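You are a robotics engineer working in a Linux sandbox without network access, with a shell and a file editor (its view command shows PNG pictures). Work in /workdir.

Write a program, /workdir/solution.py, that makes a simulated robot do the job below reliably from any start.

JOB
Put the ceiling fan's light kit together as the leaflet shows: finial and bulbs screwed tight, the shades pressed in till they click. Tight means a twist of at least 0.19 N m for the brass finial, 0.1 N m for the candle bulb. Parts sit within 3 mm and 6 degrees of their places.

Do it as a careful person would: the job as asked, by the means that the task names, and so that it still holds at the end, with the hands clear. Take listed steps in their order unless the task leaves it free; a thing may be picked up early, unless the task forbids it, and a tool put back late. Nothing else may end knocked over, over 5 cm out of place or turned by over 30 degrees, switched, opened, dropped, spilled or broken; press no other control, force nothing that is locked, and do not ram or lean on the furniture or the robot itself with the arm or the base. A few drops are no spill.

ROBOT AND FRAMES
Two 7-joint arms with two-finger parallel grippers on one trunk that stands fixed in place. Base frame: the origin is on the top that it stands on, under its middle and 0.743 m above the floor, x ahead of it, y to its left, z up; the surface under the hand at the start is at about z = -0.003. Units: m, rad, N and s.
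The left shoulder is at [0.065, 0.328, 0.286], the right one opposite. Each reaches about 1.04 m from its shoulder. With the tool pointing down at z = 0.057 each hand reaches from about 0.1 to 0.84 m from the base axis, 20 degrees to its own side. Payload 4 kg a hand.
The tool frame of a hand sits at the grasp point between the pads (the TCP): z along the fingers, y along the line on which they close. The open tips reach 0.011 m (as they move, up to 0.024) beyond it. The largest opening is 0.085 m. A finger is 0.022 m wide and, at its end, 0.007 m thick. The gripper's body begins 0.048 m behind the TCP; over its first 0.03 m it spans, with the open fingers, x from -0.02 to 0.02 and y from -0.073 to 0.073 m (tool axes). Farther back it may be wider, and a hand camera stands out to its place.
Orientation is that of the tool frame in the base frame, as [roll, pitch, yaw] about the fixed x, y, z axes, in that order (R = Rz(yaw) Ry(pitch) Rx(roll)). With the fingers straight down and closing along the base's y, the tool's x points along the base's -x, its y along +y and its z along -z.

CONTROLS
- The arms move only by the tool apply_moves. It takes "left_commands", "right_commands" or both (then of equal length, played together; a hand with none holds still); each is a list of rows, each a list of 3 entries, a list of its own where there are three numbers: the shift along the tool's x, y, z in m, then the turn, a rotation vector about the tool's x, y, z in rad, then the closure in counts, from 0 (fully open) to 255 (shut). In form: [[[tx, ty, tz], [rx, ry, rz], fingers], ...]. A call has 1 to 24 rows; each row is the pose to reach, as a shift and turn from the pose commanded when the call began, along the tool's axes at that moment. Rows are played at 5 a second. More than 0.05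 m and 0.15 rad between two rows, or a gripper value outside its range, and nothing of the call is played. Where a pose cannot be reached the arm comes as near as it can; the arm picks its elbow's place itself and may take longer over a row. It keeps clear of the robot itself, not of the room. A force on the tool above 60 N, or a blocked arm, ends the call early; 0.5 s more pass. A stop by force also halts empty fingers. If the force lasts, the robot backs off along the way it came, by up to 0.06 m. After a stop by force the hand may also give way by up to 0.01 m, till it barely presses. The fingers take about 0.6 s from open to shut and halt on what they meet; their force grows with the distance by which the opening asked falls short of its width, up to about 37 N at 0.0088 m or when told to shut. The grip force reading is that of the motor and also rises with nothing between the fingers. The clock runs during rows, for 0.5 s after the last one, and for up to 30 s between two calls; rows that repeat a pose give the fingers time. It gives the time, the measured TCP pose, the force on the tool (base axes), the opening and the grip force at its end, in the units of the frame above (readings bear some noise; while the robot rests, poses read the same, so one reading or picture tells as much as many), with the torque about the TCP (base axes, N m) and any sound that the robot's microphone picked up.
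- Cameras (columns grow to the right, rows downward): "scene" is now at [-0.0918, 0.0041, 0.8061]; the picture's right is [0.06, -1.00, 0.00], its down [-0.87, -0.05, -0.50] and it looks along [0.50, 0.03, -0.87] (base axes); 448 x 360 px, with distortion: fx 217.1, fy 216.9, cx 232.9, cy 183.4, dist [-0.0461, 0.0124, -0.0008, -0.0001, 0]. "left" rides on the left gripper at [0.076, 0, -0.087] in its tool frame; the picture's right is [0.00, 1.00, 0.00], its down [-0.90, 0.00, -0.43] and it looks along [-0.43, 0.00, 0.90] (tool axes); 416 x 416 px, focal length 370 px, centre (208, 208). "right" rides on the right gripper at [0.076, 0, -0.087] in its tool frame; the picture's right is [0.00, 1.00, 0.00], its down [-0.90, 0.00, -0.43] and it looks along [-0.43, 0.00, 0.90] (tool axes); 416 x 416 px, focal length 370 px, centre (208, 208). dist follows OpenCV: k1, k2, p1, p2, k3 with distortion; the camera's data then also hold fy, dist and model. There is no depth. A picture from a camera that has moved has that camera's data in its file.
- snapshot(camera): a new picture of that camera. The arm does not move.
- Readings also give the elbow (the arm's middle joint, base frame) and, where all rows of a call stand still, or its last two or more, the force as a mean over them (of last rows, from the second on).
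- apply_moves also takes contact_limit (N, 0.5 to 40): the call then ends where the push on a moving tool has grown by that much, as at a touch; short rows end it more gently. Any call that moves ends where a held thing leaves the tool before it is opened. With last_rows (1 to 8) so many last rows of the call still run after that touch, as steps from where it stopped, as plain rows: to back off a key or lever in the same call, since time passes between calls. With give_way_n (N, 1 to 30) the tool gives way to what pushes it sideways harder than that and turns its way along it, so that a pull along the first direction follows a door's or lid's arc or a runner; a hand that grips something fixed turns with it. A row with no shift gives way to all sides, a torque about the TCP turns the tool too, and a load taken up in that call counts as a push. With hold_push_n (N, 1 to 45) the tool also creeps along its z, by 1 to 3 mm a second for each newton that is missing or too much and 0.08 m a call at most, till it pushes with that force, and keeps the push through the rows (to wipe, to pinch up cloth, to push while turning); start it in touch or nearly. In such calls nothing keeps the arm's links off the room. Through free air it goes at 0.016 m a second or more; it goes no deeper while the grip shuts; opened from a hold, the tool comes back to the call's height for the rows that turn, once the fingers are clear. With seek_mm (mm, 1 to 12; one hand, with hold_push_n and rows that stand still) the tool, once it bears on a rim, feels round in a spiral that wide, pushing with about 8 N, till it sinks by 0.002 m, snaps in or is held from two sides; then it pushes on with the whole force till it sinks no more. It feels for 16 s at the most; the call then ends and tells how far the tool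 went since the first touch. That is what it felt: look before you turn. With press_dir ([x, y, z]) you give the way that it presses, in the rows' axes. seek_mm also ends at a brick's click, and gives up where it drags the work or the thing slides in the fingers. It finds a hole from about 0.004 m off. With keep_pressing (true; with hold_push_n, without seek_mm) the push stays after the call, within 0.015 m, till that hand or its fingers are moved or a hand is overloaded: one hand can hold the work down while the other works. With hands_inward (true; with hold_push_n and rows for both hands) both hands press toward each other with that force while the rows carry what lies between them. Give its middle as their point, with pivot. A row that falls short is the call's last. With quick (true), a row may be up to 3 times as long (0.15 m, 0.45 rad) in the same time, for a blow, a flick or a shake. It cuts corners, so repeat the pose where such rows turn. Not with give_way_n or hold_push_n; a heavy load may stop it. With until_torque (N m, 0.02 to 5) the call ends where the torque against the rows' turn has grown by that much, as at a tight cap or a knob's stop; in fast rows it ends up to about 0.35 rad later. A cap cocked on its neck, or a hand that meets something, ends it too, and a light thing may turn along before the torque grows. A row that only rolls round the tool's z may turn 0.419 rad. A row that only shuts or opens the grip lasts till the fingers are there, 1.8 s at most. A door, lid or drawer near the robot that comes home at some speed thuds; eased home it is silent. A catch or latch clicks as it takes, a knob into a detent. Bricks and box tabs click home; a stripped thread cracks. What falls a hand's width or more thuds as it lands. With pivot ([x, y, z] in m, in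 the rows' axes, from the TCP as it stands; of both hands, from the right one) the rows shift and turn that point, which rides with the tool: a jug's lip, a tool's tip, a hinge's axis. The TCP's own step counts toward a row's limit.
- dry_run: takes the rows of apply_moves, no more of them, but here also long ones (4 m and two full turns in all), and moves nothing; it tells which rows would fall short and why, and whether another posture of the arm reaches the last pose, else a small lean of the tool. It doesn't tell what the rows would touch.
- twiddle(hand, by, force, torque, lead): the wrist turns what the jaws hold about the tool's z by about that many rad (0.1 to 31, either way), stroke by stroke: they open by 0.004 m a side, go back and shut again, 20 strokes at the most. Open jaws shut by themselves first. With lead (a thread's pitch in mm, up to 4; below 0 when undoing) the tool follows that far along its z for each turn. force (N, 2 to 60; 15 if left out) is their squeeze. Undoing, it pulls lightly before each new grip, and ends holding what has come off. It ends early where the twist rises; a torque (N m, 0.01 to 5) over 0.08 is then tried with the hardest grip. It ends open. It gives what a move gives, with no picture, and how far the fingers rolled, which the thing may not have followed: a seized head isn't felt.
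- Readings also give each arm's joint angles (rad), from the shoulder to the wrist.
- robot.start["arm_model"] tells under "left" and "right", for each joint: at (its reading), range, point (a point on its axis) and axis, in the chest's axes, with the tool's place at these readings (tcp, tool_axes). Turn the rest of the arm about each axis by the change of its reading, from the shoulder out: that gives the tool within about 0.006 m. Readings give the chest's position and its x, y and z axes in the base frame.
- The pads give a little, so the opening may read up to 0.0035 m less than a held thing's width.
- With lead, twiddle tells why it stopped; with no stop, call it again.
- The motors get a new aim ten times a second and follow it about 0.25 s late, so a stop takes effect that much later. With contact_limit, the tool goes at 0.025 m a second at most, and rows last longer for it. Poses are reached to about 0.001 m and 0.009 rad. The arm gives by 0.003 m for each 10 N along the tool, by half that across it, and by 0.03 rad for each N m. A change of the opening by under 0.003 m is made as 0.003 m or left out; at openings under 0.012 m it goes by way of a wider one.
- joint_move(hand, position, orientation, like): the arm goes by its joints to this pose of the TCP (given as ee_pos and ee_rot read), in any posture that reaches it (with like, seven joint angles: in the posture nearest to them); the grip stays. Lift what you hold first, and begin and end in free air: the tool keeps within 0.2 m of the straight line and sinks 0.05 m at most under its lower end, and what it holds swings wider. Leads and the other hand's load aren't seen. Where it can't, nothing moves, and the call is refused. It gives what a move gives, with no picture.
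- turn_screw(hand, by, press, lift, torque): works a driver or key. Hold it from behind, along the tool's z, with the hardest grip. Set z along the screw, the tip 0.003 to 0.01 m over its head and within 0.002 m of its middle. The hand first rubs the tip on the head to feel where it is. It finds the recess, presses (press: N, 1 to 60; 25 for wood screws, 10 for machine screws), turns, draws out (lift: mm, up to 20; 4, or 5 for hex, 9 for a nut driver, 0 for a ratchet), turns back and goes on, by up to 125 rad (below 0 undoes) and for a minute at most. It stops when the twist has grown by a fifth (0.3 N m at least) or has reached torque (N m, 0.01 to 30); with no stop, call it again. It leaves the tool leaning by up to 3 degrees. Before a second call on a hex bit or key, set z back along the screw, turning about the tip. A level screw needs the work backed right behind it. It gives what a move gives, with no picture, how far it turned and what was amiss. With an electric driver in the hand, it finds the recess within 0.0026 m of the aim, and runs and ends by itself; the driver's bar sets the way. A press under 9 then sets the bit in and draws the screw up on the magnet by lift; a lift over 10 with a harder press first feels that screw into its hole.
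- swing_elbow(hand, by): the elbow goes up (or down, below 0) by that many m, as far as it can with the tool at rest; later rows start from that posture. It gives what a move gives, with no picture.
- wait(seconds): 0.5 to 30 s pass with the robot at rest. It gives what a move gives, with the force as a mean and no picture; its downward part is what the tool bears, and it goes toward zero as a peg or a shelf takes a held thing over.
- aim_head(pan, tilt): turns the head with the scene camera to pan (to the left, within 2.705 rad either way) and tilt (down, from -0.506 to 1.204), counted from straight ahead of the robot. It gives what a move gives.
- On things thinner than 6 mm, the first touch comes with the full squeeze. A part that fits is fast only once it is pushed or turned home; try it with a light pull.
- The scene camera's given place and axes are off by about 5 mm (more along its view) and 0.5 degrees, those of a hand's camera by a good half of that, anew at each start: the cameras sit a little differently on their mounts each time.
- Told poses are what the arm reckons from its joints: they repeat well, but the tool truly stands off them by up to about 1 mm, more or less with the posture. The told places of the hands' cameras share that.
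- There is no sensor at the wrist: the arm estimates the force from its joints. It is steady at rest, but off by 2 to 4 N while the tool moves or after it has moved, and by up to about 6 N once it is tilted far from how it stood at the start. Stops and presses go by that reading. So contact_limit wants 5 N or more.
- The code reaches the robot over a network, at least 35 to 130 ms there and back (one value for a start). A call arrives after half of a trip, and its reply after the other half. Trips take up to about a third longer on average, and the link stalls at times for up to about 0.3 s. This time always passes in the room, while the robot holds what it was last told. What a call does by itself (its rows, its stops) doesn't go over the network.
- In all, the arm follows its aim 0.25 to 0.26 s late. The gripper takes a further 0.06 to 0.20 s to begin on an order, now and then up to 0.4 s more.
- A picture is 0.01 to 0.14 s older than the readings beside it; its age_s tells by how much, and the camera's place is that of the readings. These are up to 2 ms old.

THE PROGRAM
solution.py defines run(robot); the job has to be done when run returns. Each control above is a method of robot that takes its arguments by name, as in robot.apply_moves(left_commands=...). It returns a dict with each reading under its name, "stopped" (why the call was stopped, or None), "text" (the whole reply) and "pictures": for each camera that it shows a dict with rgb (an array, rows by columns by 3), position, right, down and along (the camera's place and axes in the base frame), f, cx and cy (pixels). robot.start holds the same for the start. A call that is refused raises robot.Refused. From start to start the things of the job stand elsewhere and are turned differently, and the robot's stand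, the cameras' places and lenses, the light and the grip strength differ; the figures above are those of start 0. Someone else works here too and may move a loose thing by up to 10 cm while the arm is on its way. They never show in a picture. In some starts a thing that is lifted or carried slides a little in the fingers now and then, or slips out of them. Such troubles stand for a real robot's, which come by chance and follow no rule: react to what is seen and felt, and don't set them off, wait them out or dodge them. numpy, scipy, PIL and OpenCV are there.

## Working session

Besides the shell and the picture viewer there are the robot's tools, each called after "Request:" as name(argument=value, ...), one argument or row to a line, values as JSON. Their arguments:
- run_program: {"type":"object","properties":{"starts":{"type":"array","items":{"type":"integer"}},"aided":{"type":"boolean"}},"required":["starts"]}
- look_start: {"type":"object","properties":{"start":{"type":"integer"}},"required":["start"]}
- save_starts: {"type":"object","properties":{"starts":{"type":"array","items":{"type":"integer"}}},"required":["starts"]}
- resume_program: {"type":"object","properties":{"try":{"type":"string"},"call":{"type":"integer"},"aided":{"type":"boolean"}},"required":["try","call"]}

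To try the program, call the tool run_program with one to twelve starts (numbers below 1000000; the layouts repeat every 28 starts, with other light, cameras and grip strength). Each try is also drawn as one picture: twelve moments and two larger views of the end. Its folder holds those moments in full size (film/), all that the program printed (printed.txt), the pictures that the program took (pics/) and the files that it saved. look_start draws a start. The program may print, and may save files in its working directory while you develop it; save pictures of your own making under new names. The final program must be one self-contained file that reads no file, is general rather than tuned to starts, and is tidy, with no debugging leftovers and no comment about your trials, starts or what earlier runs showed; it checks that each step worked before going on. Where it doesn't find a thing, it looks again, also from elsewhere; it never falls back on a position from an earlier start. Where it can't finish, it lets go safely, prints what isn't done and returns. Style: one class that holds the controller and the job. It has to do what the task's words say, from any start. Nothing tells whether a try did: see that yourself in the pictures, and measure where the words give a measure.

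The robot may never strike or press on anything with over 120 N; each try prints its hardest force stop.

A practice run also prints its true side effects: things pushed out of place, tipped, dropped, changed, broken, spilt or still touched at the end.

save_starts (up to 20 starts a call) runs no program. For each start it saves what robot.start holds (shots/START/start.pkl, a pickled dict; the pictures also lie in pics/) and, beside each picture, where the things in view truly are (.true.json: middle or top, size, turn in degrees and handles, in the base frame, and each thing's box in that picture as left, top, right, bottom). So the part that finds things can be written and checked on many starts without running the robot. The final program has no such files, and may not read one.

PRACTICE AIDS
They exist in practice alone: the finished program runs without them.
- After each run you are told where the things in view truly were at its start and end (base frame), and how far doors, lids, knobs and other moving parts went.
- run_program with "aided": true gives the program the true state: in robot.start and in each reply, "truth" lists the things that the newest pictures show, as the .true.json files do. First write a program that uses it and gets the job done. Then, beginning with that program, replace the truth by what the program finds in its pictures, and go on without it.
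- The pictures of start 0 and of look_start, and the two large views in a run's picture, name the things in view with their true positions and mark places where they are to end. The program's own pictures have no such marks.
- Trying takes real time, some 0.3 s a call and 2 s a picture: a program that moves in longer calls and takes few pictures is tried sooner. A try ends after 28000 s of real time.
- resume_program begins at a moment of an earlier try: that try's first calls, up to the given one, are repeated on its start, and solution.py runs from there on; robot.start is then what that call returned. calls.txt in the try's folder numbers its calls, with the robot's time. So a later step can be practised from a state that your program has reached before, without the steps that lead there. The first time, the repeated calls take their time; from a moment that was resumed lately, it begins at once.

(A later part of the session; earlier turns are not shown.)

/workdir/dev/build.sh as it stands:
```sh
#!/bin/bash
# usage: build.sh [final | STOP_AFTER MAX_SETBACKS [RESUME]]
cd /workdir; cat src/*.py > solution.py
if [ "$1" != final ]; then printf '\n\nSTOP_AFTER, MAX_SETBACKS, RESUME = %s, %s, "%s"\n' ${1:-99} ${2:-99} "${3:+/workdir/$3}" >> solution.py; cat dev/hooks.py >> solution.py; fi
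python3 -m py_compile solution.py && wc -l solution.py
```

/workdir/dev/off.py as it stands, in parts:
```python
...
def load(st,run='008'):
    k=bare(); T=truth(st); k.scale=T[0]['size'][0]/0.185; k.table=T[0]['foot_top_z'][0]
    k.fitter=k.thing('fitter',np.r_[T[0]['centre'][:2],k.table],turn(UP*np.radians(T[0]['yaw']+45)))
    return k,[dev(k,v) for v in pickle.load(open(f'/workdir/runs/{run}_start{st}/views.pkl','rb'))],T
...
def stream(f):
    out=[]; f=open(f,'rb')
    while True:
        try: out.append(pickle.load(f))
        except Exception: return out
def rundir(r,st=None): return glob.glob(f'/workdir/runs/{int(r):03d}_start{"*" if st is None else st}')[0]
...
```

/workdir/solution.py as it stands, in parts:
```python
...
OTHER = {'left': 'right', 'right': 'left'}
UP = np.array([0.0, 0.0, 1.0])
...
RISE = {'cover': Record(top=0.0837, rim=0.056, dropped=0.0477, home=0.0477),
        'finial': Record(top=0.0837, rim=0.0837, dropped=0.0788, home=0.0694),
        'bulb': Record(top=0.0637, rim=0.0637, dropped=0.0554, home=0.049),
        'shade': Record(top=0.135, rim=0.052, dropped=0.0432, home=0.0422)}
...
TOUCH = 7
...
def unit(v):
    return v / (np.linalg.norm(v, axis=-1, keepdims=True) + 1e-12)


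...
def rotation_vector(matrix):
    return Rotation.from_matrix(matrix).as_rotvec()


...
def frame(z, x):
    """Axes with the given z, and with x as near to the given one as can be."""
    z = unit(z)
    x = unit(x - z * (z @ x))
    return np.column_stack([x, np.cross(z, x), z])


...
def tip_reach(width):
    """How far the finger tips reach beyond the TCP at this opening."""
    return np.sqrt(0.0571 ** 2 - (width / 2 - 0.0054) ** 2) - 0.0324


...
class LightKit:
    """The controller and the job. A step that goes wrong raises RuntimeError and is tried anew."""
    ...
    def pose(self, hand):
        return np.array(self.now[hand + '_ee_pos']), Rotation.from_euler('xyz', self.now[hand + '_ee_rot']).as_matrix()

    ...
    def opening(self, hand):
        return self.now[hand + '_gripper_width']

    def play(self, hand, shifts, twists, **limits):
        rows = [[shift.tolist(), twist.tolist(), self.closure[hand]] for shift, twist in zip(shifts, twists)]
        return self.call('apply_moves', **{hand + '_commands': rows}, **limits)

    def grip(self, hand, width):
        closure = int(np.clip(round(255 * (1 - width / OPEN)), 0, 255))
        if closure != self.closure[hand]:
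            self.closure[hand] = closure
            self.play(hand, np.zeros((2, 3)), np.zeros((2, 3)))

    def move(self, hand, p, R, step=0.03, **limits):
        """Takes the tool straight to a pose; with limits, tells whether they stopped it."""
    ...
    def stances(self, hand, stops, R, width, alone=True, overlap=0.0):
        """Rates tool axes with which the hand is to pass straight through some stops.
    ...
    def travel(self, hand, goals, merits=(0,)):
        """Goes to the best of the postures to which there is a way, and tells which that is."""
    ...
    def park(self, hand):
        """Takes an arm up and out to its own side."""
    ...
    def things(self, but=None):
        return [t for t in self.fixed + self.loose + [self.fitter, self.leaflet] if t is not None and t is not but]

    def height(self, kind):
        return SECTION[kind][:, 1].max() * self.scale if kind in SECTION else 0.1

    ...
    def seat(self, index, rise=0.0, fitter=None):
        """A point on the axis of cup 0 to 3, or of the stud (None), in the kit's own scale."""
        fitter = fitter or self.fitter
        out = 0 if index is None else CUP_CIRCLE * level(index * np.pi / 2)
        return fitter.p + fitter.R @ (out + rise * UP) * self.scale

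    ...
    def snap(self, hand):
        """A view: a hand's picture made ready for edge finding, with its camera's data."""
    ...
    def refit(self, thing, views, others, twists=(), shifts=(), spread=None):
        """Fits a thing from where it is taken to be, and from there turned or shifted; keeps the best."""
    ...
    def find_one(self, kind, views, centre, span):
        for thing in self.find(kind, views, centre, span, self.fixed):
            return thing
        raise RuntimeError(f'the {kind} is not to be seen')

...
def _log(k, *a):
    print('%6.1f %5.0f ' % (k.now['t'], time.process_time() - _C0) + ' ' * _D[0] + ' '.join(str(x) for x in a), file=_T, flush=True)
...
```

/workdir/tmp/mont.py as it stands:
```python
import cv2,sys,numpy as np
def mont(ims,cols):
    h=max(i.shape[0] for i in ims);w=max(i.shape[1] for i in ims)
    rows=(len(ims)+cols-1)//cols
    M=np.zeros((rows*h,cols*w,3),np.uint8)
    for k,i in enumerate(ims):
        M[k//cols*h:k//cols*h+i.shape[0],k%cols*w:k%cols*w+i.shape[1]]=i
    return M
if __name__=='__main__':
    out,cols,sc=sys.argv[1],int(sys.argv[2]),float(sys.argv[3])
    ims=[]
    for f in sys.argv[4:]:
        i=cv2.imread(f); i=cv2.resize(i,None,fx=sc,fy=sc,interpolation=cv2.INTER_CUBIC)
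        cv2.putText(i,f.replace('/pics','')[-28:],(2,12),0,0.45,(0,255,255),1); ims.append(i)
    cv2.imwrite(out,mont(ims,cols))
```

```bash
cd /workdir && cat > dev/mkstate.py <<'EOF'
# mkstate.py RUN START vN CALL : state at snapshot vN -> runs/X/stateCALL.pkl
exec(open('/workdir/dev/off.py').read())
d=rundir(sys.argv[1],sys.argv[2]); r=stream(d+'/views.pkl')[int(sys.argv[3])]; t=r['state'][1]['t']
n=[l.split()[0] for l in open(d+'/calls.txt') if ' %.1f s snap'%t in l][0]
pickle.dump(r['state'][0],open(f'{d}/state{n}.pkl','wb')); print(f'{d[9:]}/state{n}.pkl')
EOF
cat > dev/x1.py <<'EOF'
def _next(k):
    hand='left'; part=k.load(hand); p,R=k.pose(hand); idle=np.array([0.5,-0.6,-1.8])
    out=unit((p-part.p)*[1,1,0]); u=UP+0.42*out
    for f in np.arange(6,42,3):
        F=np.array(k.now[hand+'_ft_force'])-idle
        d=-(f*u-F)*[0.00035,0.00035,0.0005]
        k.play(hand,np.outer([0.5,1],d@R),np.zeros((2,3))); e=(k.pose(hand)[0]-p)*1e3; F=np.array(k.now[hand+'_ft_force'])-idle
        k.snap('right'); T=k.robot.last['truth']
        _log(k,'EXP',f,'Fz %.1f Fout %.1f Ft %.1f'%(F[2],F@out,F@np.cross(UP,out)),'out %.1f z %.1f'%(e@out,e[2]),k.opening(hand),k.now.get('heard'),[(t['centre'],t['tilt']) for t in T if t['name'].endswith(('shade','fitter')) and t['centre'][0]<0.6])
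        if k.clicks: break
    raise SystemExit
LightKit.next_step=_next
EOF
S=$(python3 dev/mkstate.py 29 0 7); echo $S; dev/build.sh 99 0 $S; cat dev/x1.py >> solution.py
```

```text
1350 solution.pyTraceback (most recent call last):
  File "/workdir/dev/mkstate.py", line 4, in <module>
    n=[l.split()[0] for l in open(d+'/calls.txt') if ' %.1f s snap'%t in l][0]
      ~~~~~~~~~~~~~~~~~~~~~~~~~~~~~~~~~~~~~~~~~~~~~~~~~~~~~~~~~~~~~~~~~~~~~^^^
IndexError: list index out of range
```

Request:
resume_program(
  try="029_start0",
  call=531,
  aided=true,
)

```text
start 0: the program ran to its end; ended at 1682 s after 128 calls; force stops 0; side effects: none; picture: runs/032_start0/film.png
truly, at the start (base frame, m): fan light fitter middle [0.435, 0.011, 0.037], turned 92.0 degrees; brass centre cover middle [0.293, 0.255, 0.013], turned 175.0 degrees; brass finial middle [0.177, 0.276, 0.013], turned -175.0 degrees; candle bulb middle [0.205, 0.163, 0.017], turned 116.0 degrees; candle bulb middle [0.247, 0.034, 0.012], turned -147.0 degrees; candle bulb middle [0.22, 0.2, 0.044], turned 175.0 degrees; candle bulb middle [0.248, 0.125, 0.017], turned -142.0 degrees; amber tulip shade middle [0.866, 0.186, 0.042], turned 103.0 degrees; amber tulip shade middle [0.721, 0.211, 0.042], turned 172.0 degrees; amber tulip shade middle [0.838, 0.039, 0.042], turned 129.0 degrees; amber tulip shade middle [0.705, 0.094, 0.042], turned 172.0 degrees; fan light leaflet middle [0.412, -0.238, 0.13], turned 175.0 degrees; bulb board middle [0.252, 0.183, 0.008], turned 175.0 degrees
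truly, at the end (base frame, m): fan light fitter middle [0.431, 0.012, 0.037], turned 87.0 degrees; brass centre cover middle [0.43, 0.012, 0.053], turned 140.0 degrees; brass finial middle [0.431, 0.012, 0.08], turned -125.0 degrees; candle bulb middle [0.365, -0.047, 0.084], turned 145.0 degrees; candle bulb middle [0.49, -0.053, 0.084], turned 3.0 degrees; candle bulb middle [0.496, 0.071, 0.084], turned -106.0 degrees; candle bulb middle [0.372, 0.078, 0.084], turned 159.0 degrees; amber tulip shade middle [0.866, 0.186, 0.042], turned 103.0 degrees; amber tulip shade middle [0.721, 0.211, 0.042], turned 172.0 degrees; amber tulip shade middle [0.838, 0.039, 0.042], turned 129.0 degrees; amber tulip shade middle [0.496, 0.071, 0.078], turned 84.0 degrees; keep carton short first flap middle [0.397, -0.547, 0.153], turned to 182.5 degrees (shut 0.0, open 190.0); keep carton long front flap middle [0.223, -0.738, 0.203], turned to 132.6 degrees (shut 0.0, open 190.0)
truly, parts that move: keep carton short first flap turns from 0 (shut) to 190 (open) degrees: 182.5 at the start, 182.5 to 182.5 on the way, 182.5 at the end; keep carton long front flap turns from 0 (shut) to 190 (open) degrees: 132.6 at the start, 132.6 to 132.6 on the way, 132.6 at the end; keep carton long rear flap turns from 0 (shut) to 190 (open) degrees: 176.9 at the start, 176.9 to 176.9 on the way, 176.9 at the end
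Setback: the fitter is not to be seen.
Setback: there is no clear way for the right arm.
Setback: the fitter is not to be seen.
Setback: there is no clear way for the right arm.
Setback: the fitter is not to be seen.
Setback: the fitter is not to be seen.
Setback: the fitter is not to be seen.
Setback: the fitter is not to be seen.
Setback: the fitter is not to be seen.
Setback: the fitter is not to be seen.
Not done: cover, finial, bulb, bulb, bulb, bulb, shade, shade, shade, shade.
t 1681.6 cpu 52 calls 128 pics 38 undone ['cover', 'finial', 'bulb', 'bulb', 'bulb', 'bulb', 'shade', 'shade', 'shade', 'shade']
```

```bash
cd /workdir && grep 'EXP\|!' runs/032_start0/trace.txt | cut -c18-250
```

```text
t_ready RuntimeError('the fitter is not to be seen')
t_ready RuntimeError('there is no clear way for the right arm')
t_ready RuntimeError('the fitter is not to be seen')
t_ready RuntimeError('there is no clear way for the right arm')
t_ready RuntimeError('the fitter is not to be seen')
t_ready RuntimeError('the fitter is not to be seen')
t_ready RuntimeError('the fitter is not to be seen')
t_ready RuntimeError('the fitter is not to be seen')
t_ready RuntimeError('the fitter is not to be seen')
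t_ready RuntimeError('the fitter is not to be seen')
```

```bash
cd /workdir && sed -i "s/if ' %.1f s snap'%t in l/if 'snap' in l and abs(float(l.split()[1])-t)<0.11/" dev/mkstate.py; S=$(python3 dev/mkstate.py 29 0 7); echo $S; dev/build.sh 99 0 $S; cat dev/x1.py >> solution.py
```

```text
runs/029_start0/state531.pkl
1350 solution.py
```

Request:
resume_program(
  try="029_start0",
  call=531,
  aided=true,
)

```text
start 0: the program ran to its end; ended at 1399 s after 24 calls; force stops 0; side effects: fanlight shade3 is still touched; picture: runs/033_start0/film.png
truly, at the start (base frame, m): fan light fitter middle [0.435, 0.011, 0.037], turned 92.0 degrees; brass centre cover middle [0.293, 0.255, 0.013], turned 175.0 degrees; brass finial middle [0.177, 0.276, 0.013], turned -175.0 degrees; candle bulb middle [0.205, 0.163, 0.017], turned 116.0 degrees; candle bulb middle [0.247, 0.034, 0.012], turned -147.0 degrees; candle bulb middle [0.22, 0.2, 0.044], turned 175.0 degrees; candle bulb middle [0.248, 0.125, 0.017], turned -142.0 degrees; amber tulip shade middle [0.866, 0.186, 0.042], turned 103.0 degrees; amber tulip shade middle [0.721, 0.211, 0.042], turned 172.0 degrees; amber tulip shade middle [0.838, 0.039, 0.042], turned 129.0 degrees; amber tulip shade middle [0.705, 0.094, 0.042], turned 172.0 degrees; fan light leaflet middle [0.412, -0.238, 0.13], turned 175.0 degrees; bulb board middle [0.252, 0.183, 0.008], turned 175.0 degrees
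truly, at the end (base frame, m): fan light fitter middle [0.431, 0.012, 0.037], turned 87.0 degrees; brass centre cover middle [0.43, 0.011, 0.053], turned 140.0 degrees; brass finial middle [0.431, 0.012, 0.08], turned -125.0 degrees; candle bulb middle [0.365, -0.047, 0.084], turned 145.0 degrees; candle bulb middle [0.49, -0.054, 0.084], turned 3.0 degrees; candle bulb middle [0.496, 0.071, 0.084], turned -106.0 degrees; candle bulb middle [0.371, 0.078, 0.084], turned 159.0 degrees; amber tulip shade middle [0.866, 0.186, 0.042], turned 103.0 degrees; amber tulip shade middle [0.721, 0.211, 0.042], turned 172.0 degrees; amber tulip shade middle [0.838, 0.039, 0.042], turned 129.0 degrees; amber tulip shade middle [0.495, 0.071, 0.076], turned 82.0 degrees; shade board middle [0.772, 0.144, 0.0], turned 172.0 degrees; bulb board middle [0.252, 0.183, 0.008], turned 175.0 degrees; fan light leaflet middle [0.412, -0.238, 0.13], turned 175.0 degrees
stopped early
t 1399.4 cpu 0 calls 555 pics 12 undone ['shade', 'shade', 'shade', 'shade']
```

```bash
cd /workdir && grep 'EXP\|!' runs/033_start0/trace.txt | cut -c18-250
```

```text
6 Fz 5.6 Fout 0.4 Ft -0.5 out -0.1 z 0.0 0.0048 None [([0.431, 0.012, 0.037], 0), ([0.496, 0.071, 0.078], 0)]
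9 Fz 9.0 Fout 1.7 Ft 0.5 out -0.5 z -0.1 0.0048 None [([0.431, 0.012, 0.037], 0), ([0.496, 0.071, 0.078], 0)]
12 Fz 9.8 Fout 2.5 Ft 0.1 out -0.5 z -0.1 0.0048 None [([0.431, 0.012, 0.037], 0), ([0.496, 0.071, 0.078], 0)]
15 Fz 15.2 Fout 3.5 Ft 1.8 out -0.7 z 0.0 0.0048 None [([0.431, 0.012, 0.037], 0), ([0.496, 0.071, 0.077], 0)]
18 Fz 16.3 Fout 4.6 Ft 1.4 out -0.8 z 0.0 0.0048 None [([0.431, 0.012, 0.037], 0), ([0.496, 0.071, 0.077], 0)]
21 Fz 19.5 Fout 6.2 Ft 0.7 out -0.9 z -0.2 0.0048 None [([0.431, 0.012, 0.037], 0), ([0.496, 0.071, 0.077], 0)]
24 Fz 21.6 Fout 7.7 Ft 0.0 out -0.7 z -1.2 0.0048 None [([0.431, 0.012, 0.037], 0), ([0.496, 0.071, 0.077], 1)]
27 Fz 25.6 Fout 7.0 Ft 3.4 out -1.4 z -1.3 0.0048 None [([0.431, 0.012, 0.037], 0), ([0.496, 0.071, 0.076], 0)]
30 Fz 28.5 Fout 9.0 Ft 2.8 out -1.6 z -1.3 0.0048 None [([0.431, 0.012, 0.037], 0), ([0.496, 0.071, 0.076], 0)]
33 Fz 32.9 Fout 10.4 Ft 2.4 out -1.7 z -1.3 0.0048 None [([0.431, 0.012, 0.037], 0), ([0.496, 0.071, 0.076], 0)]
36 Fz 33.4 Fout 12.4 Ft 0.9 out -1.9 z -1.3 0.0048 None [([0.431, 0.012, 0.037], 0), ([0.496, 0.071, 0.076], 0)]
39 Fz 38.1 Fout 13.0 Ft 1.4 out -2.1 z -1.4 0.0048 None [([0.431, 0.012, 0.037], 0), ([0.495, 0.071, 0.076], 0)]
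```

```bash
cd /workdir && cat > dev/x1.py <<'EOF'
def _next(k):
    hand='left'; part=k.load(hand); p,R=k.pose(hand); idle=np.array([0.5,-0.6,-1.8])
    out=unit((p-part.p)*[1,1,0])
    for f,sl in [(f,0.55) for f in (6,12,16,19,22,24,26,28,30,30,30,20,10,0,-3,-6,-9,-12,-12,-12)]:
        u=UP+sl*out
        F=np.array(k.now[hand+'_ft_force'])-idle
        d=-(f*u-F)*[0.0004,0.0004,0.0005]
        k.play(hand,np.outer([0.5,1],d@R),np.zeros((2,3))); e=(k.pose(hand)[0]-p)*1e3; F=np.array(k.now[hand+'_ft_force'])-idle
        k.snap('right'); T=k.robot.last['truth']
        _log(k,'EXP',f,'Fz %.1f Fout %.1f Ft %.1f'%(F[2],F@out,F@np.cross(UP,out)),'out %.1f z %.1f'%(e@out,e[2]),k.opening(hand),k.now.get('heard'),k.robot.last.get('heard'),[(t['centre'],t['tilt']) for t in T if t['name'].endswith(('shade','fitter')) and t['centre'][0]<0.6])
    _log(k,'EXP',k.robot.last['text'][:300].replace('\n',' '), list(k.robot.last))
    raise SystemExit
LightKit.next_step=_next
EOF
dev/build.sh 99 0 runs/029_start0/state531.pkl; cat dev/x1.py >> solution.py
```

```text
1350 solution.py
```

Request:
resume_program(
  try="029_start0",
  call=531,
  aided=true,
)

```text
start 0: the program ran to its end; ended at 1408 s after 40 calls; force stops 0; side effects: fanlight shade3 is still touched; picture: runs/034_start0/film.png
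truly, at the start (base frame, m): fan light fitter middle [0.435, 0.011, 0.037], turned 92.0 degrees; brass centre cover middle [0.293, 0.255, 0.013], turned 175.0 degrees; brass finial middle [0.177, 0.276, 0.013], turned -175.0 degrees; candle bulb middle [0.205, 0.163, 0.017], turned 116.0 degrees; candle bulb middle [0.247, 0.034, 0.012], turned -147.0 degrees; candle bulb middle [0.22, 0.2, 0.044], turned 175.0 degrees; candle bulb middle [0.248, 0.125, 0.017], turned -142.0 degrees; amber tulip shade middle [0.866, 0.186, 0.042], turned 103.0 degrees; amber tulip shade middle [0.721, 0.211, 0.042], turned 172.0 degrees; amber tulip shade middle [0.838, 0.039, 0.042], turned 129.0 degrees; amber tulip shade middle [0.705, 0.094, 0.042], turned 172.0 degrees; fan light leaflet middle [0.412, -0.238, 0.13], turned 175.0 degrees; bulb board middle [0.252, 0.183, 0.008], turned 175.0 degrees
truly, at the end (base frame, m): fan light fitter middle [0.419, 0.004, 0.037], turned 90.0 degrees; brass centre cover middle [0.418, 0.003, 0.053], turned 142.0 degrees; brass finial middle [0.419, 0.004, 0.08], turned -122.0 degrees; candle bulb middle [0.357, -0.059, 0.084], turned 147.0 degrees; candle bulb middle [0.482, -0.059, 0.084], turned 5.0 degrees; candle bulb middle [0.482, 0.066, 0.084], turned -103.0 degrees; candle bulb middle [0.357, 0.066, 0.084], turned 162.0 degrees; amber tulip shade middle [0.866, 0.186, 0.042], turned 103.0 degrees; amber tulip shade middle [0.721, 0.211, 0.042], turned 172.0 degrees; amber tulip shade middle [0.838, 0.039, 0.042], turned 129.0 degrees; amber tulip shade middle [0.485, 0.067, 0.101], turned 82.0 degrees; shade board middle [0.772, 0.144, 0.0], turned 172.0 degrees; bulb board middle [0.252, 0.183, 0.008], turned 175.0 degrees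; fan light leaflet middle [0.412, -0.238, 0.13], turned 175.0 degrees
stopped early
t 1407.5 cpu 0 calls 571 pics 20 undone ['shade', 'shade', 'shade', 'shade']
```

```bash
cd /workdir && grep 'EXP\|!' runs/034_start0/trace.txt | cut -c18-450
```

```text
6 Fz 5.9 Fout 0.5 Ft 0.3 out -0.3 z 0.0 0.0048 None None [([0.431, 0.012, 0.037], 0), ([0.496, 0.071, 0.078], 0)]
12 Fz 10.3 Fout 2.5 Ft 0.3 out -0.5 z -0.1 0.0048 None None [([0.431, 0.012, 0.037], 0), ([0.496, 0.071, 0.078], 0)]
16 Fz 14.7 Fout 4.9 Ft 0.8 out -0.8 z 0.0 0.0048 None None [([0.431, 0.012, 0.037], 0), ([0.496, 0.071, 0.077], 0)]
19 Fz 17.8 Fout 7.0 Ft 1.0 out -1.0 z -0.1 0.0048 None None [([0.431, 0.012, 0.037], 0), ([0.496, 0.071, 0.077], 0)]
22 Fz 20.5 Fout 9.7 Ft 1.3 out -1.4 z -0.3 0.0048 None None [([0.431, 0.012, 0.037], 0), ([0.496, 0.071, 0.077], 0)]
24 Fz 22.6 Fout 10.9 Ft 0.8 out -1.7 z -0.5 0.0048 None None [([0.431, 0.012, 0.037], 0), ([0.496, 0.07, 0.077], 1)]
26 Fz 23.9 Fout 8.1 Ft 1.8 out -5.3 z -1.3 0.0048 None None [([0.428, 0.01, 0.037], 0), ([0.493, 0.069, 0.076], 0)]
28 Fz 27.0 Fout 11.2 Ft 1.8 out -5.5 z -1.3 0.0048 None None [([0.428, 0.01, 0.037], 0), ([0.492, 0.069, 0.076], 0)]
30 Fz 29.1 Fout 12.9 Ft 0.8 out -5.4 z -1.5 0.0048 None None [([0.428, 0.009, 0.037], 0), ([0.492, 0.069, 0.076], 0)]
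30 Fz 29.0 Fout 10.0 Ft 1.9 out -9.1 z -1.5 0.0048 None None [([0.425, 0.007, 0.037], 0), ([0.489, 0.067, 0.076], 0)]
30 Fz 30.4 Fout 11.6 Ft 1.5 out -10.3 z -1.1 0.0048 None None [([0.424, 0.007, 0.037], 0), ([0.488, 0.066, 0.076], 0)]
20 Fz 22.5 Fout 6.3 Ft -0.9 out -15.4 z -1.4 0.0048 None None [([0.42, 0.003, 0.037], 0), ([0.484, 0.064, 0.076], 0)]
10 Fz 11.9 Fout 6.3 Ft -2.6 out -15.9 z -1.4 0.0048 None None [([0.42, 0.003, 0.037], 0), ([0.483, 0.064, 0.076], 0)]
0 Fz 4.9 Fout 3.1 Ft -2.3 out -17.2 z -0.7 0.0048 None None [([0.419, 0.003, 0.037], 0), ([0.481, 0.065, 0.077], 1)]
-3 Fz 0.0 Fout 0.5 Ft -1.5 out -17.2 z 0.9 0.0048 None None [([0.419, 0.003, 0.037], 0), ([0.481, 0.066, 0.078], 1)]
-6 Fz -0.7 Fout -0.5 Ft -1.1 out -16.4 z 3.8 0.0048 None None [([0.419, 0.003, 0.037], 0), ([0.481, 0.066, 0.081], 1)]
-9 Fz -1.3 Fout -1.5 Ft -0.2 out -15.3 z 7.6 0.0048 None None [([0.419, 0.003, 0.037], 0), ([0.482, 0.065, 0.085], 1)]
-12 Fz 0.0 Fout -0.6 Ft -0.0 out -12.0 z 13.3 0.0048 None None [([0.419, 0.003, 0.037], 0), ([0.486, 0.067, 0.09], 1)]
-12 Fz -1.2 Fout -4.4 Ft 1.1 out -12.6 z 18.6 0.0048 None None [([0.419, 0.003, 0.037], 0), ([0.485, 0.067, 0.096], 1)]
-12 Fz -2.6 Fout -5.6 Ft -0.2 out -12.3 z 23.4 0.0048 None None [([0.419, 0.004, 0.037], 0), ([0.485, 0.067, 0.101], 1)]
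taken ['stopped', 'text', 'taken', 'truth', 'pictures']
```

```bash
cd /workdir && cat > dev/x1.py <<'EOF'
def _next(k):
    hand='left'; part=k.load(hand); p,R=k.pose(hand); idle=np.array([0.5,-0.6,-1.8])
    out=unit((p-part.p)*[1,1,0]); tan=np.cross(UP,out)
    for f,sl,rot in [(8,.3,0),(15,.35,0.02),(22,.35,0.02),(28,.35,0),(28,.25,0),(28,.15,0),(28,.1,0.02),(28,.05,0.02),(28,0,0.02),(28,0,0.02),(24,0,0.02),(24,0,0.02),(20,0,0),(16,0,0),(12,0,0),(8,0,0),(20,0,0),(34,0.1,0),(38,0.1,0)]:
        u=UP+sl*out; Rn=k.pose(hand)[1]
        F=np.array(k.now[hand+'_ft_force'])-idle
        d=-(f*u-F)*[0.0004,0.0004,0.0005]
        k.play(hand,np.outer([0.5,1],d@Rn),np.outer([0.5,1],-rot*tan@Rn)); e=(k.pose(hand)[0]-p)*1e3; F=np.array(k.now[hand+'_ft_force'])-idle
        v=k.snap('right'); T=k.robot.last['truth']; part=k.load(hand); k.refit(k.fitter,[v],[part]); k.refit(part,[v],k.things())
        _log(k,'EXP',f,'Fz %.1f Fout %.1f Ft %.1f M %.2f'%(F[2],F@out,F@tan,tan@k.now[hand+'_moment']),'out %.1f z %.1f rot %.3f'%(e@out,e[2],rotation_vector(k.pose(hand)[1]@R.T)@tan),k.opening(hand),k.now.get('heard'),[(t['centre'],t['tilt']) for t in T if t['name'].endswith(('shade')) and t['centre'][0]<0.6],np.round((part.p-k.seat(0))*1e3,1),np.round(part.R[:2,2],3))
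        if k.clicks: break
    raise SystemExit
LightKit.next_step=_next
EOF
dev/build.sh 99 0 runs/029_start0/state531.pkl; cat dev/x1.py >> solution.py
```

```text
1350 solution.py
```

Request:
resume_program(
  try="029_start0",
  call=531,
  aided=true,
)

```text
start 0: the program ran to its end; ended at 1410 s after 38 calls; force stops 0; side effects: fanlight shade3 is still touched; picture: runs/035_start0/film.png
truly, at the start (base frame, m): fan light fitter middle [0.435, 0.011, 0.037], turned 92.0 degrees; brass centre cover middle [0.293, 0.255, 0.013], turned 175.0 degrees; brass finial middle [0.177, 0.276, 0.013], turned -175.0 degrees; candle bulb middle [0.205, 0.163, 0.017], turned 116.0 degrees; candle bulb middle [0.247, 0.034, 0.012], turned -147.0 degrees; candle bulb middle [0.22, 0.2, 0.044], turned 175.0 degrees; candle bulb middle [0.248, 0.125, 0.017], turned -142.0 degrees; amber tulip shade middle [0.866, 0.186, 0.042], turned 103.0 degrees; amber tulip shade middle [0.721, 0.211, 0.042], turned 172.0 degrees; amber tulip shade middle [0.838, 0.039, 0.042], turned 129.0 degrees; amber tulip shade middle [0.705, 0.094, 0.042], turned 172.0 degrees; fan light leaflet middle [0.412, -0.238, 0.13], turned 175.0 degrees; bulb board middle [0.252, 0.183, 0.008], turned 175.0 degrees
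truly, at the end (base frame, m): fan light fitter middle [0.431, 0.012, 0.037], turned 87.0 degrees; brass centre cover middle [0.43, 0.011, 0.053], turned 140.0 degrees; brass finial middle [0.431, 0.012, 0.08], turned -125.0 degrees; candle bulb middle [0.365, -0.047, 0.084], turned 145.0 degrees; candle bulb middle [0.49, -0.054, 0.084], turned 3.0 degrees; candle bulb middle [0.496, 0.071, 0.084], turned -106.0 degrees; candle bulb middle [0.371, 0.078, 0.084], turned 159.0 degrees; amber tulip shade middle [0.866, 0.186, 0.042], turned 103.0 degrees; amber tulip shade middle [0.721, 0.211, 0.042], turned 172.0 degrees; amber tulip shade middle [0.838, 0.039, 0.042], turned 129.0 degrees; amber tulip shade middle [0.496, 0.071, 0.076], turned 81.0 degrees; shade board middle [0.772, 0.144, 0.0], turned 172.0 degrees; bulb board middle [0.252, 0.183, 0.008], turned 175.0 degrees; fan light leaflet middle [0.412, -0.238, 0.13], turned 175.0 degrees
stopped early
t 1409.9 cpu 4 calls 569 pics 19 undone ['shade', 'shade', 'shade', 'shade']
```

```bash
cd /workdir && grep 'EXP\|!' runs/035_start0/trace.txt | cut -c18-450
```

```text
8 Fz 7.6 Fout 0.4 Ft 0.5 M 0.03 out -0.1 z -0.1 rot -0.000 0.0048 None [([0.497, 0.071, 0.078], 0)] [ 0.9 -0.5 40. ] [0.004 0.001]
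15 Fz 14.0 Fout 1.2 Ft 1.2 M 0.13 out -0.7 z -0.1 rot -0.019 0.0048 None [([0.497, 0.071, 0.077], 0)] [ 1.1 -0.6 39.7] [ 0.007 -0.005]
22 Fz 19.1 Fout 3.7 Ft 1.4 M 0.28 out -1.7 z 0.0 rot -0.038 0.0048 None [([0.496, 0.071, 0.077], 0)] [ 1.  -0.5 39.5] [ 0.001 -0.007]
28 Fz 23.7 Fout 5.4 Ft 1.6 M 0.33 out -1.9 z -1.1 rot -0.042 0.0048 None [([0.496, 0.071, 0.076], 0)] [ 0.6 -0.7 38.4] [ 0.001 -0.001]
28 Fz 25.0 Fout 5.3 Ft 2.0 M 0.28 out -2.0 z -1.1 rot -0.043 0.0048 None [([0.496, 0.071, 0.076], 0)] [ 0.6 -0.7 38.4] [ 0.001 -0.001]
28 Fz 28.9 Fout 4.5 Ft 1.3 M 0.29 out -1.9 z -1.1 rot -0.043 0.0048 None [([0.496, 0.071, 0.076], 0)] [ 0.3 -0.8 38.5] [ 0.003 -0.001]
28 Fz 26.8 Fout 5.0 Ft 0.0 M 0.59 out -2.2 z -1.1 rot -0.054 0.0052 None [([0.496, 0.071, 0.076], 0)] [ 0.6 -0.7 38.4] [ 0.001 -0.001]
28 Fz 31.3 Fout 2.0 Ft 3.1 M 0.85 out -2.3 z -1.2 rot -0.065 0.0052 None [([0.496, 0.071, 0.076], 0)] [ 2.8 -0.  37.6] [-0.032 -0.012]
28 Fz 26.6 Fout 1.8 Ft 0.4 M 0.89 out -2.4 z -1.0 rot -0.085 0.0064 None [([0.496, 0.071, 0.076], 0)] [ 2.4  0.2 37.6] [-0.03  -0.014]
28 Fz 28.5 Fout 0.6 Ft 2.0 M 0.97 out -2.5 z -1.0 rot -0.099 0.0064 None [([0.496, 0.071, 0.076], 0)] [ 2.7  0.1 37.4] [-0.032 -0.01 ]
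24 Fz 25.2 Fout 1.2 Ft -0.5 M 0.99 out -2.7 z -0.9 rot -0.117 0.0068 None [([0.495, 0.071, 0.076], 0)] [ 4.2  0.1 34.6] [-0.015  0.001]
24 Fz 25.1 Fout 0.1 Ft 0.8 M 0.98 out -3.3 z -0.8 rot -0.141 0.0076 None [([0.495, 0.071, 0.076], 0)] [ 8.6  2.7 34.1] [-0.131 -0.045]
20 Fz 20.6 Fout 0.5 Ft -0.8 M 0.82 out -3.4 z -0.7 rot -0.143 0.0076 None [([0.495, 0.071, 0.076], 0)] [ 5.2  1.3 34.1] [-0.025 -0.014]
16 Fz 17.9 Fout 0.6 Ft -1.5 M 0.79 out -3.6 z -0.4 rot -0.146 0.0076 None [([0.495, 0.072, 0.076], 0)] [ 3.7  1.4 34.8] [-0.018 -0.013]
12 Fz 14.0 Fout -0.8 Ft -1.6 M 0.80 out -4.3 z 0.2 rot -0.146 0.0072 None [([0.495, 0.071, 0.077], 1)] [ 3.9  1.3 35. ] [-0.024 -0.02 ]
8 Fz 13.5 Fout -2.5 Ft -1.1 M 0.71 out -5.7 z 1.9 rot -0.143 0.0056 None [([0.495, 0.071, 0.077], 3)] [ 1.5  0.9 39.5] [-0.073 -0.045]
20 Fz 18.2 Fout -0.9 Ft 0.3 M 0.83 out -5.2 z 1.6 rot -0.141 0.0056 None [([0.495, 0.071, 0.077], 3)] [ 1.9  1.  39.3] [-0.067 -0.046]
34 Fz 26.4 Fout 2.3 Ft 1.9 M 0.95 out -3.5 z -0.6 rot -0.143 0.0072 None [([0.496, 0.071, 0.076], 0)] [ 8.8  2.4 34.3] [-0.131 -0.05 ]
38 Fz 36.6 Fout 0.9 Ft 4.5 M 0.99 out -3.2 z -0.8 rot -0.146 0.0076 None [([0.496, 0.071, 0.076], 0)] [ 4.4  0.2 34.6] [-0.015 -0.007]
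```

```bash
cd /workdir && cat > dev/x1.py <<'EOF'
def _press(k, kind, index):
    hand='left'
    for mode in ('one','wedge','chord'):
        out=unit(k.seat(index)-k.fitter.p); tan=np.cross(UP,out)
        width,off,sl,deep={'one':(0.0,0.0415,0.3,0),'wedge':(0.044*k.scale,0,0.1,0.045),'chord':(0.062*k.scale,0.018,0.17,0)}[mode]
        tcp=lambda: k.seat(index,RISE[kind].dropped)+(k.height(kind)+tip_reach(width))*UP+off*k.scale*out
        R=np.array([frame(-UP,out),frame(-UP,-out)]); p=tcp()
        q,merit=k.stances(hand,[p+0.05*UP,p],R,width,overlap=0.01)
        k.park(OTHER[hand])
        R=R[k.travel(hand,q,merit)]
        k.grip(hand,width); k.refit(k.fitter,[k.snap(hand)],k.things()); p=tcp()
        k.move(hand,p+0.012*UP,R); idle=np.array(k.now[hand+'_ft_force'])
        k.move(hand,p-(0.002+deep)*UP,R,step=0.003,contact_limit=TOUCH)
        for f in range(10,38,4):
            F=np.array(k.now[hand+'_ft_force'])-idle
            d=-(f*(UP+sl*out)-F)*[0.00035,0.00035,0.0005]
            k.play(hand,np.outer([0.5,1],d@R),np.zeros((2,3))); e=(k.pose(hand)[0]-p)*1e3; F=np.array(k.now[hand+'_ft_force'])-idle
            k.snap(hand); T=k.robot.last['truth']
            _log(k,'EXP',mode,f,'Fz %.1f Fout %.1f Ft %.1f'%(F[2],F@out,F@tan),'out %.1f t %.1f z %.1f'%(e@out,e@tan,e[2]),k.opening(hand),k.now.get('heard'),[(t['centre'],t['tilt']) for t in T if t['name'].endswith(('shade','fitter')) and t['centre'][0]<0.6])
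            if F[2]<f-12: break
        for _ in range(3):
            if not k.move(hand,p+0.05*UP,R,step=0.015,until_torque=5): break
    raise SystemExit
LightKit.press=_press
EOF
dev/build.sh 99 0 runs/029_start0/state535.pkl; cat dev/x1.py >> solution.py
```

```text
1350 solution.py
```

Request:
resume_program(
  try="029_start0",
  call=534,
  aided=true,
)

```text
start 0: the program ran to its end; ended at 1447 s after 63 calls; force stops 0; side effects: none; picture: runs/036_start0/film.png
truly, at the start (base frame, m): fan light fitter middle [0.435, 0.011, 0.037], turned 92.0 degrees; brass centre cover middle [0.293, 0.255, 0.013], turned 175.0 degrees; brass finial middle [0.177, 0.276, 0.013], turned -175.0 degrees; candle bulb middle [0.205, 0.163, 0.017], turned 116.0 degrees; candle bulb middle [0.247, 0.034, 0.012], turned -147.0 degrees; candle bulb middle [0.22, 0.2, 0.044], turned 175.0 degrees; candle bulb middle [0.248, 0.125, 0.017], turned -142.0 degrees; amber tulip shade middle [0.866, 0.186, 0.042], turned 103.0 degrees; amber tulip shade middle [0.721, 0.211, 0.042], turned 172.0 degrees; amber tulip shade middle [0.838, 0.039, 0.042], turned 129.0 degrees; amber tulip shade middle [0.705, 0.094, 0.042], turned 172.0 degrees; fan light leaflet middle [0.412, -0.238, 0.13], turned 175.0 degrees; bulb board middle [0.252, 0.183, 0.008], turned 175.0 degrees
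truly, at the end (base frame, m): fan light fitter middle [0.427, 0.013, 0.037], turned 89.0 degrees; brass centre cover middle [0.426, 0.012, 0.053], turned 141.0 degrees; brass finial middle [0.427, 0.013, 0.08], turned -123.0 degrees; candle bulb middle [0.363, -0.049, 0.084], turned 146.0 degrees; candle bulb middle [0.488, -0.051, 0.084], turned 4.0 degrees; candle bulb middle [0.491, 0.074, 0.084], turned -104.0 degrees; candle bulb middle [0.366, 0.076, 0.084], turned 161.0 degrees; amber tulip shade middle [0.866, 0.186, 0.042], turned 103.0 degrees; amber tulip shade middle [0.721, 0.211, 0.042], turned 172.0 degrees; amber tulip shade middle [0.838, 0.039, 0.042], turned 129.0 degrees; amber tulip shade middle [0.491, 0.074, 0.076], turned 84.0 degrees; keep carton short first flap middle [0.397, -0.547, 0.153], turned to 182.5 degrees (shut 0.0, open 190.0); bulb board middle [0.252, 0.183, 0.008], turned 175.0 degrees; shade board middle [0.772, 0.144, 0.0], turned 172.0 degrees; fan light leaflet middle [0.412, -0.238, 0.13], turned 175.0 degrees; keep carton long front flap middle [0.223, -0.738, 0.203], turned to 132.6 degrees (shut 0.0, open 190.0)
truly, parts that move: keep carton short first flap turns from 0 (shut) to 190 (open) degrees: 182.5 at the start, 182.5 to 182.5 on the way, 182.5 at the end; keep carton long front flap turns from 0 (shut) to 190 (open) degrees: 132.6 at the start, 132.6 to 132.6 on the way, 132.6 at the end
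stopped early
t 1447.3 cpu 1 calls 598 pics 24 undone ['shade', 'shade', 'shade', 'shade']
```

```bash
cd /workdir && grep 'EXP\|!' runs/036_start0/trace.txt | cut -c18-250
```

```text
one 10 Fz 7.6 Fout 0.7 Ft -0.9 out 0.3 t -0.5 z -1.5 0.0 None [([0.431, 0.012, 0.037], 0), ([0.497, 0.071, 0.078], 1)]
one 14 Fz 11.6 Fout 2.7 Ft -0.1 out 0.2 t -1.8 z -2.2 0.0 None [([0.431, 0.012, 0.037], 0), ([0.497, 0.071, 0.077], 2)]
one 18 Fz 14.3 Fout 4.6 Ft 0.5 out 1.4 t -1.9 z -3.3 0.0 None [([0.431, 0.012, 0.037], 0), ([0.498, 0.071, 0.077], 2)]
one 22 Fz 19.2 Fout 5.8 Ft 0.7 out 1.7 t -3.0 z -3.2 0.0 None [([0.431, 0.012, 0.037], 0), ([0.498, 0.071, 0.077], 3)]
one 26 Fz 23.6 Fout 7.0 Ft 0.3 out 2.1 t -2.9 z -3.4 0.0 None [([0.431, 0.012, 0.037], 0), ([0.498, 0.071, 0.077], 3)]
one 30 Fz 27.8 Fout 8.4 Ft -0.0 out 3.3 t -3.7 z -4.1 0.0 None [([0.431, 0.012, 0.037], 0), ([0.499, 0.071, 0.078], 4)]
one 34 Fz 31.4 Fout 10.2 Ft 1.0 out 4.5 t -3.9 z -4.8 0.0 None [([0.431, 0.013, 0.038], 1), ([0.5, 0.072, 0.077], 5)]
wedge 10 Fz 6.7 Fout -0.0 Ft 0.8 out 0.2 t -0.9 z -30.2 0.0416 None [([0.431, 0.012, 0.037], 0), ([0.496, 0.071, 0.078], 0)]
wedge 14 Fz 4.5 Fout -0.3 Ft 0.7 out -0.5 t -0.6 z -34.7 0.0416 None [([0.431, 0.012, 0.037], 0), ([0.496, 0.071, 0.078], 0)]
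wedge 18 Fz 8.8 Fout -0.0 Ft 1.9 out -0.6 t -1.0 z -38.9 0.0412 None [([0.431, 0.012, 0.037], 0), ([0.496, 0.071, 0.078], 0)]
wedge 22 Fz 19.4 Fout 0.1 Ft 3.8 out -0.6 t -1.3 z -39.1 0.0412 None [([0.431, 0.012, 0.037], 0), ([0.496, 0.071, 0.077], 0)]
wedge 26 Fz 22.2 Fout 2.1 Ft 2.9 out -0.3 t -0.9 z -40.0 0.0412 snap [([0.431, 0.012, 0.037], 0), ([0.496, 0.071, 0.076], 0)]
wedge 30 Fz 29.1 Fout 2.5 Ft 4.1 out -0.3 t -0.9 z -40.1 0.0408 None [([0.431, 0.012, 0.037], 0), ([0.496, 0.071, 0.076], 0)]
wedge 34 Fz 33.6 Fout 2.3 Ft 3.0 out -0.3 t -0.9 z -40.1 0.0408 None [([0.431, 0.012, 0.037], 0), ([0.496, 0.071, 0.076], 0)]
chord 10 Fz 8.6 Fout 0.2 Ft 2.0 out 0.3 t -0.6 z -1.4 0.0588 None [([0.427, 0.013, 0.037], 0), ([0.491, 0.074, 0.076], 0)]
chord 14 Fz 13.4 Fout 0.7 Ft 3.0 out 0.2 t -0.1 z -0.8 0.056 None [([0.427, 0.013, 0.037], 0), ([0.491, 0.074, 0.076], 0)]
chord 18 Fz 16.5 Fout 1.4 Ft 2.1 out 0.2 t -0.1 z -0.8 0.056 None [([0.427, 0.013, 0.037], 0), ([0.491, 0.074, 0.076], 0)]
chord 22 Fz 21.5 Fout 1.9 Ft 2.7 out 0.2 t -0.0 z -1.0 0.056 None [([0.427, 0.013, 0.037], 0), ([0.491, 0.074, 0.076], 0)]
chord 26 Fz 24.4 Fout 2.5 Ft 2.6 out 0.2 t 0.2 z -1.1 0.0564 None [([0.427, 0.013, 0.037], 0), ([0.491, 0.074, 0.076], 0)]
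chord 30 Fz 26.9 Fout 4.2 Ft 1.4 out 0.1 t 0.7 z -1.3 0.0572 None [([0.427, 0.013, 0.037], 0), ([0.491, 0.074, 0.076], 0)]
chord 34 Fz 29.8 Fout 4.3 Ft 2.4 out 0.4 t 1.1 z -3.0 0.062 None [([0.427, 0.013, 0.037], 0), ([0.491, 0.074, 0.076], 0)]
```

```bash
cd /workdir
cat > dev/x1.py <<'EOF'
def _press(k, kind, index):
    for hand,dw,rad,dy in [('right',0.035,0,0),('right',0.035,1,0),('right',0.038,0,0.002),('right',0.032,0,-0.002),('right',0.041,0,0),('right',0.029,0,0),('left',0.035,0,0.002),('left',0.035,0,-0.002),('left',0.038,0,0),('left',0.035,1,0)]:
        out=unit(k.seat(index)-k.fitter.p); tan=np.cross(UP,out)
        width=0.0792*k.scale-dw
        tcp=lambda: k.seat(index,RISE[kind].dropped)+(k.height(kind)+tip_reach(width))*UP+dy*tan
        x=tan if rad else out
        R=np.array([frame(-UP,x),frame(-UP,-x)]); p=tcp()
        q,merit=k.stances(hand,[p+0.05*UP,p],R,width,overlap=0.01)
        k.park(OTHER[hand])
        R=R[k.travel(hand,q,merit)]
        k.grip(hand,0.06); k.grip(hand,width); v=k.snap(hand)
        if not k.refit(k.fitter,[v],k.things()): k.fitter=k.find_one('fitter',[v],k.fitter.p,0.05)
        p=tcp()
        k.move(hand,p+0.012*UP,R); idle=np.array(k.now[hand+'_ft_force'])
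        k.move(hand,p-0.03*UP,R,step=0.005,contact_limit=12); o=[]
        for n in range(12):
            e=(k.pose(hand)[0]-p)*1e3; F=np.array(k.now[hand+'_ft_force'])-idle
            o.append('%.0fN w%.1f z%.0f%s'%(F[2],(k.opening(hand)-width)*1e3,e[2],' '+k.now['heard'] if k.now.get('heard') else ''))
            if F[2]>32 or e[2]<-50: break
            k.play(hand,np.outer([0.002,0.004],UP),np.zeros((2,3)))
        k.snap(hand); T=k.robot.last['truth']
        _log(k,'EXP',hand[0],dw,rad,dy,'|'.join(o),'out%.1f t%.1f'%(e@out,e@tan),[(t['centre'],t['tilt']) for t in T if t['name'].endswith('fitter')])
        for _ in range(3):
            if not k.move(hand,k.pose(hand)[0]*[1,1,0]+(p[2]+0.06)*UP,k.pose(hand)[1],step=0.015,until_torque=5): break
            _log(k,'EXP  stop')
    raise SystemExit
LightKit.press=_press
EOF
dev/build.sh 99 0 runs/029_start0/state535.pkl; cat dev/x1.py >> solution.py
```

```text
1350 solution.py
```

Request:
resume_program(
  try="029_start0",
  call=534,
  aided=true,
)

```text
start 0: the program ran to its end; ended at 1595 s after 169 calls; force stops 0; side effects: none; picture: runs/037_start0/film.png
truly, at the start (base frame, m): fan light fitter middle [0.435, 0.011, 0.037], turned 92.0 degrees; brass centre cover middle [0.293, 0.255, 0.013], turned 175.0 degrees; brass finial middle [0.177, 0.276, 0.013], turned -175.0 degrees; candle bulb middle [0.205, 0.163, 0.017], turned 116.0 degrees; candle bulb middle [0.247, 0.034, 0.012], turned -147.0 degrees; candle bulb middle [0.22, 0.2, 0.044], turned 175.0 degrees; candle bulb middle [0.248, 0.125, 0.017], turned -142.0 degrees; amber tulip shade middle [0.866, 0.186, 0.042], turned 103.0 degrees; amber tulip shade middle [0.721, 0.211, 0.042], turned 172.0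 degrees; amber tulip shade middle [0.838, 0.039, 0.042], turned 129.0 degrees; amber tulip shade middle [0.705, 0.094, 0.042], turned 172.0 degrees; fan light leaflet middle [0.412, -0.238, 0.13], turned 175.0 degrees; bulb board middle [0.252, 0.183, 0.008], turned 175.0 degrees
truly, at the end (base frame, m): fan light fitter middle [0.432, 0.016, 0.037], turned 89.0 degrees; brass centre cover middle [0.431, 0.015, 0.053], turned 141.0 degrees; brass finial middle [0.432, 0.016, 0.08], turned -123.0 degrees; candle bulb middle [0.368, -0.045, 0.084], turned 146.0 degrees; candle bulb middle [0.493, -0.048, 0.084], turned 4.0 degrees; candle bulb middle [0.496, 0.077, 0.084], turned -105.0 degrees; candle bulb middle [0.371, 0.08, 0.084], turned 161.0 degrees; amber tulip shade middle [0.866, 0.186, 0.042], turned 103.0 degrees; amber tulip shade middle [0.721, 0.211, 0.042], turned 172.0 degrees; amber tulip shade middle [0.838, 0.039, 0.042], turned 129.0 degrees; amber tulip shade middle [0.496, 0.077, 0.076], turned 86.0 degrees; keep carton short first flap middle [0.397, -0.547, 0.153], turned to 182.5 degrees (shut 0.0, open 190.0); bulb board middle [0.252, 0.183, 0.008], turned 175.0 degrees; fan light leaflet middle [0.412, -0.238, 0.13], turned 175.0 degrees; shade board middle [0.772, 0.144, 0.0], turned 172.0 degrees; keep carton long front flap middle [0.223, -0.738, 0.203], turned to 132.6 degrees (shut 0.0, open 190.0)
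truly, parts that move: keep carton short first flap turns from 0 (shut) to 190 (open) degrees: 182.5 at the start, 182.5 to 182.5 on the way, 182.5 at the end; keep carton long front flap turns from 0 (shut) to 190 (open) degrees: 132.6 at the start, 132.6 to 132.6 on the way, 132.6 at the end
stopped early
t 1595.1 cpu 5 calls 704 pics 20 undone ['shade', 'shade', 'shade', 'shade']
```

```bash
cd /workdir && grep 'EXP\|!' runs/037_start0/trace.txt | cut -c18-290
```

```text
r 0.035 0 0 2N w-0.3 z-26|4N w-0.3 z-30|3N w0.1 z-35|2N w0.1 z-39|8N w-0.3 z-40|14N w-0.3 z-40|18N w-0.3 z-40|24N w-0.7 z-41 snap|29N w-0.7 z-41|34N w-0.7 z-42 out4.6 t-0.0 [([0.432, 0.013, 0.039], 2)]
r 0.035 1 0 5N w-0.3 z-27|5N w-0.3 z-30|4N w0.1 z-36|4N w0.1 z-39|10N w-0.3 z-40|17N w-0.7 z-40|22N w-0.7 z-40|25N w-1.5 z-40|31N w-1.5 z-41|37N w-1.5 z-41 out3.3 t0.6 [([0.432, 0.013, 0.038], 1)]
r 0.038 0 0.002 2N w-0.1 z-29|3N w-0.1 z-31|1N w-0.1 z-36|3N w-0.1 z-40|7N w-0.1 z-41|13N w-0.1 z-41|17N w-0.5 z-42|22N w-0.9 z-42|27N w-0.9 z-42|32N w-0.9 z-43 out4.8 t-0.1 [([0.432, 0.013, 0.039], 2)]
r 0.032 0 -0.002 7N w-0.1 z-26|7N w0.3 z-30|10N w0.7 z-32|7N w0.3 z-38|12N w0.7 z-39|18N w0.7 z-39|23N w0.7 z-40|26N w0.7 z-40|32N w0.7 z-40|36N w0.3 z-41 out6.3 t-0.4 [([0.433, 0.014, 0.039], 3)]
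r 0.041 0 0 -1N w0.1 z-30|-1N w0.1 z-34|-3N w0.1 z-38|-2N w0.1 z-41|4N w0.1 z-43|10N w0.1 z-43|15N w0.1 z-43|19N w0.1 z-43|23N w-0.3 z-44|29N w-0.3 z-44|32N w-0.3 z-45 out6.6 t0.4 [([0.433, 0.014, 0.04], 3)]
r 0.029 0 0 4N w0.5 z-26|3N w0.5 z-30|-1N w0.9 z-38|4N w-3.5 z-39|11N w-3.1 z-39|17N w-3.1 z-39|21N w-3.1 z-39|25N w-3.1 z-39|30N w-3.1 z-40|34N w-3.1 z-40 out5.6 t0.3 [([0.433, 0.014, 0.039], 3)]
l 0.035 0 0.002 3N w-0.3 z-29|6N w-0.3 z-30|4N w-0.3 z-36|4N w-0.3 z-39|8N w-0.3 z-40|16N w-0.3 z-40|23N w-1.1 z-40|30N w-1.5 z-41|36N w-1.9 z-41 out1.4 t-2.6 [([0.433, 0.013, 0.037], 1)]
l 0.035 0 -0.002 2N w-0.3 z-29|4N w0.1 z-32|5N w-0.3 z-36|5N w-0.3 z-40|12N w-0.7 z-40|18N w-0.7 z-40|23N w-1.1 z-40|30N w-1.5 z-41|38N w-1.5 z-41 out2.1 t-2.8 [([0.433, 0.015, 0.037], 1)]
l 0.038 0 0 0N w-0.1 z-30|4N w-0.5 z-32|4N w-0.5 z-35|4N w-0.5 z-40|7N w-0.9 z-41|15N w-1.3 z-41|21N w-1.3 z-41|28N w-1.3 z-41|35N w-1.3 z-42 out1.9 t-1.4 [([0.433, 0.016, 0.037], 1)]
l 0.035 1 0 5N w-0.7 z-29|8N w-0.3 z-31|4N w-0.3 z-36|4N w-0.3 z-39|11N w0.1 z-40|19N w0.1 z-40|26N w-0.3 z-40|33N w-0.3 z-40 out0.7 t-0.5 [([0.432, 0.016, 0.037], 0)]
```

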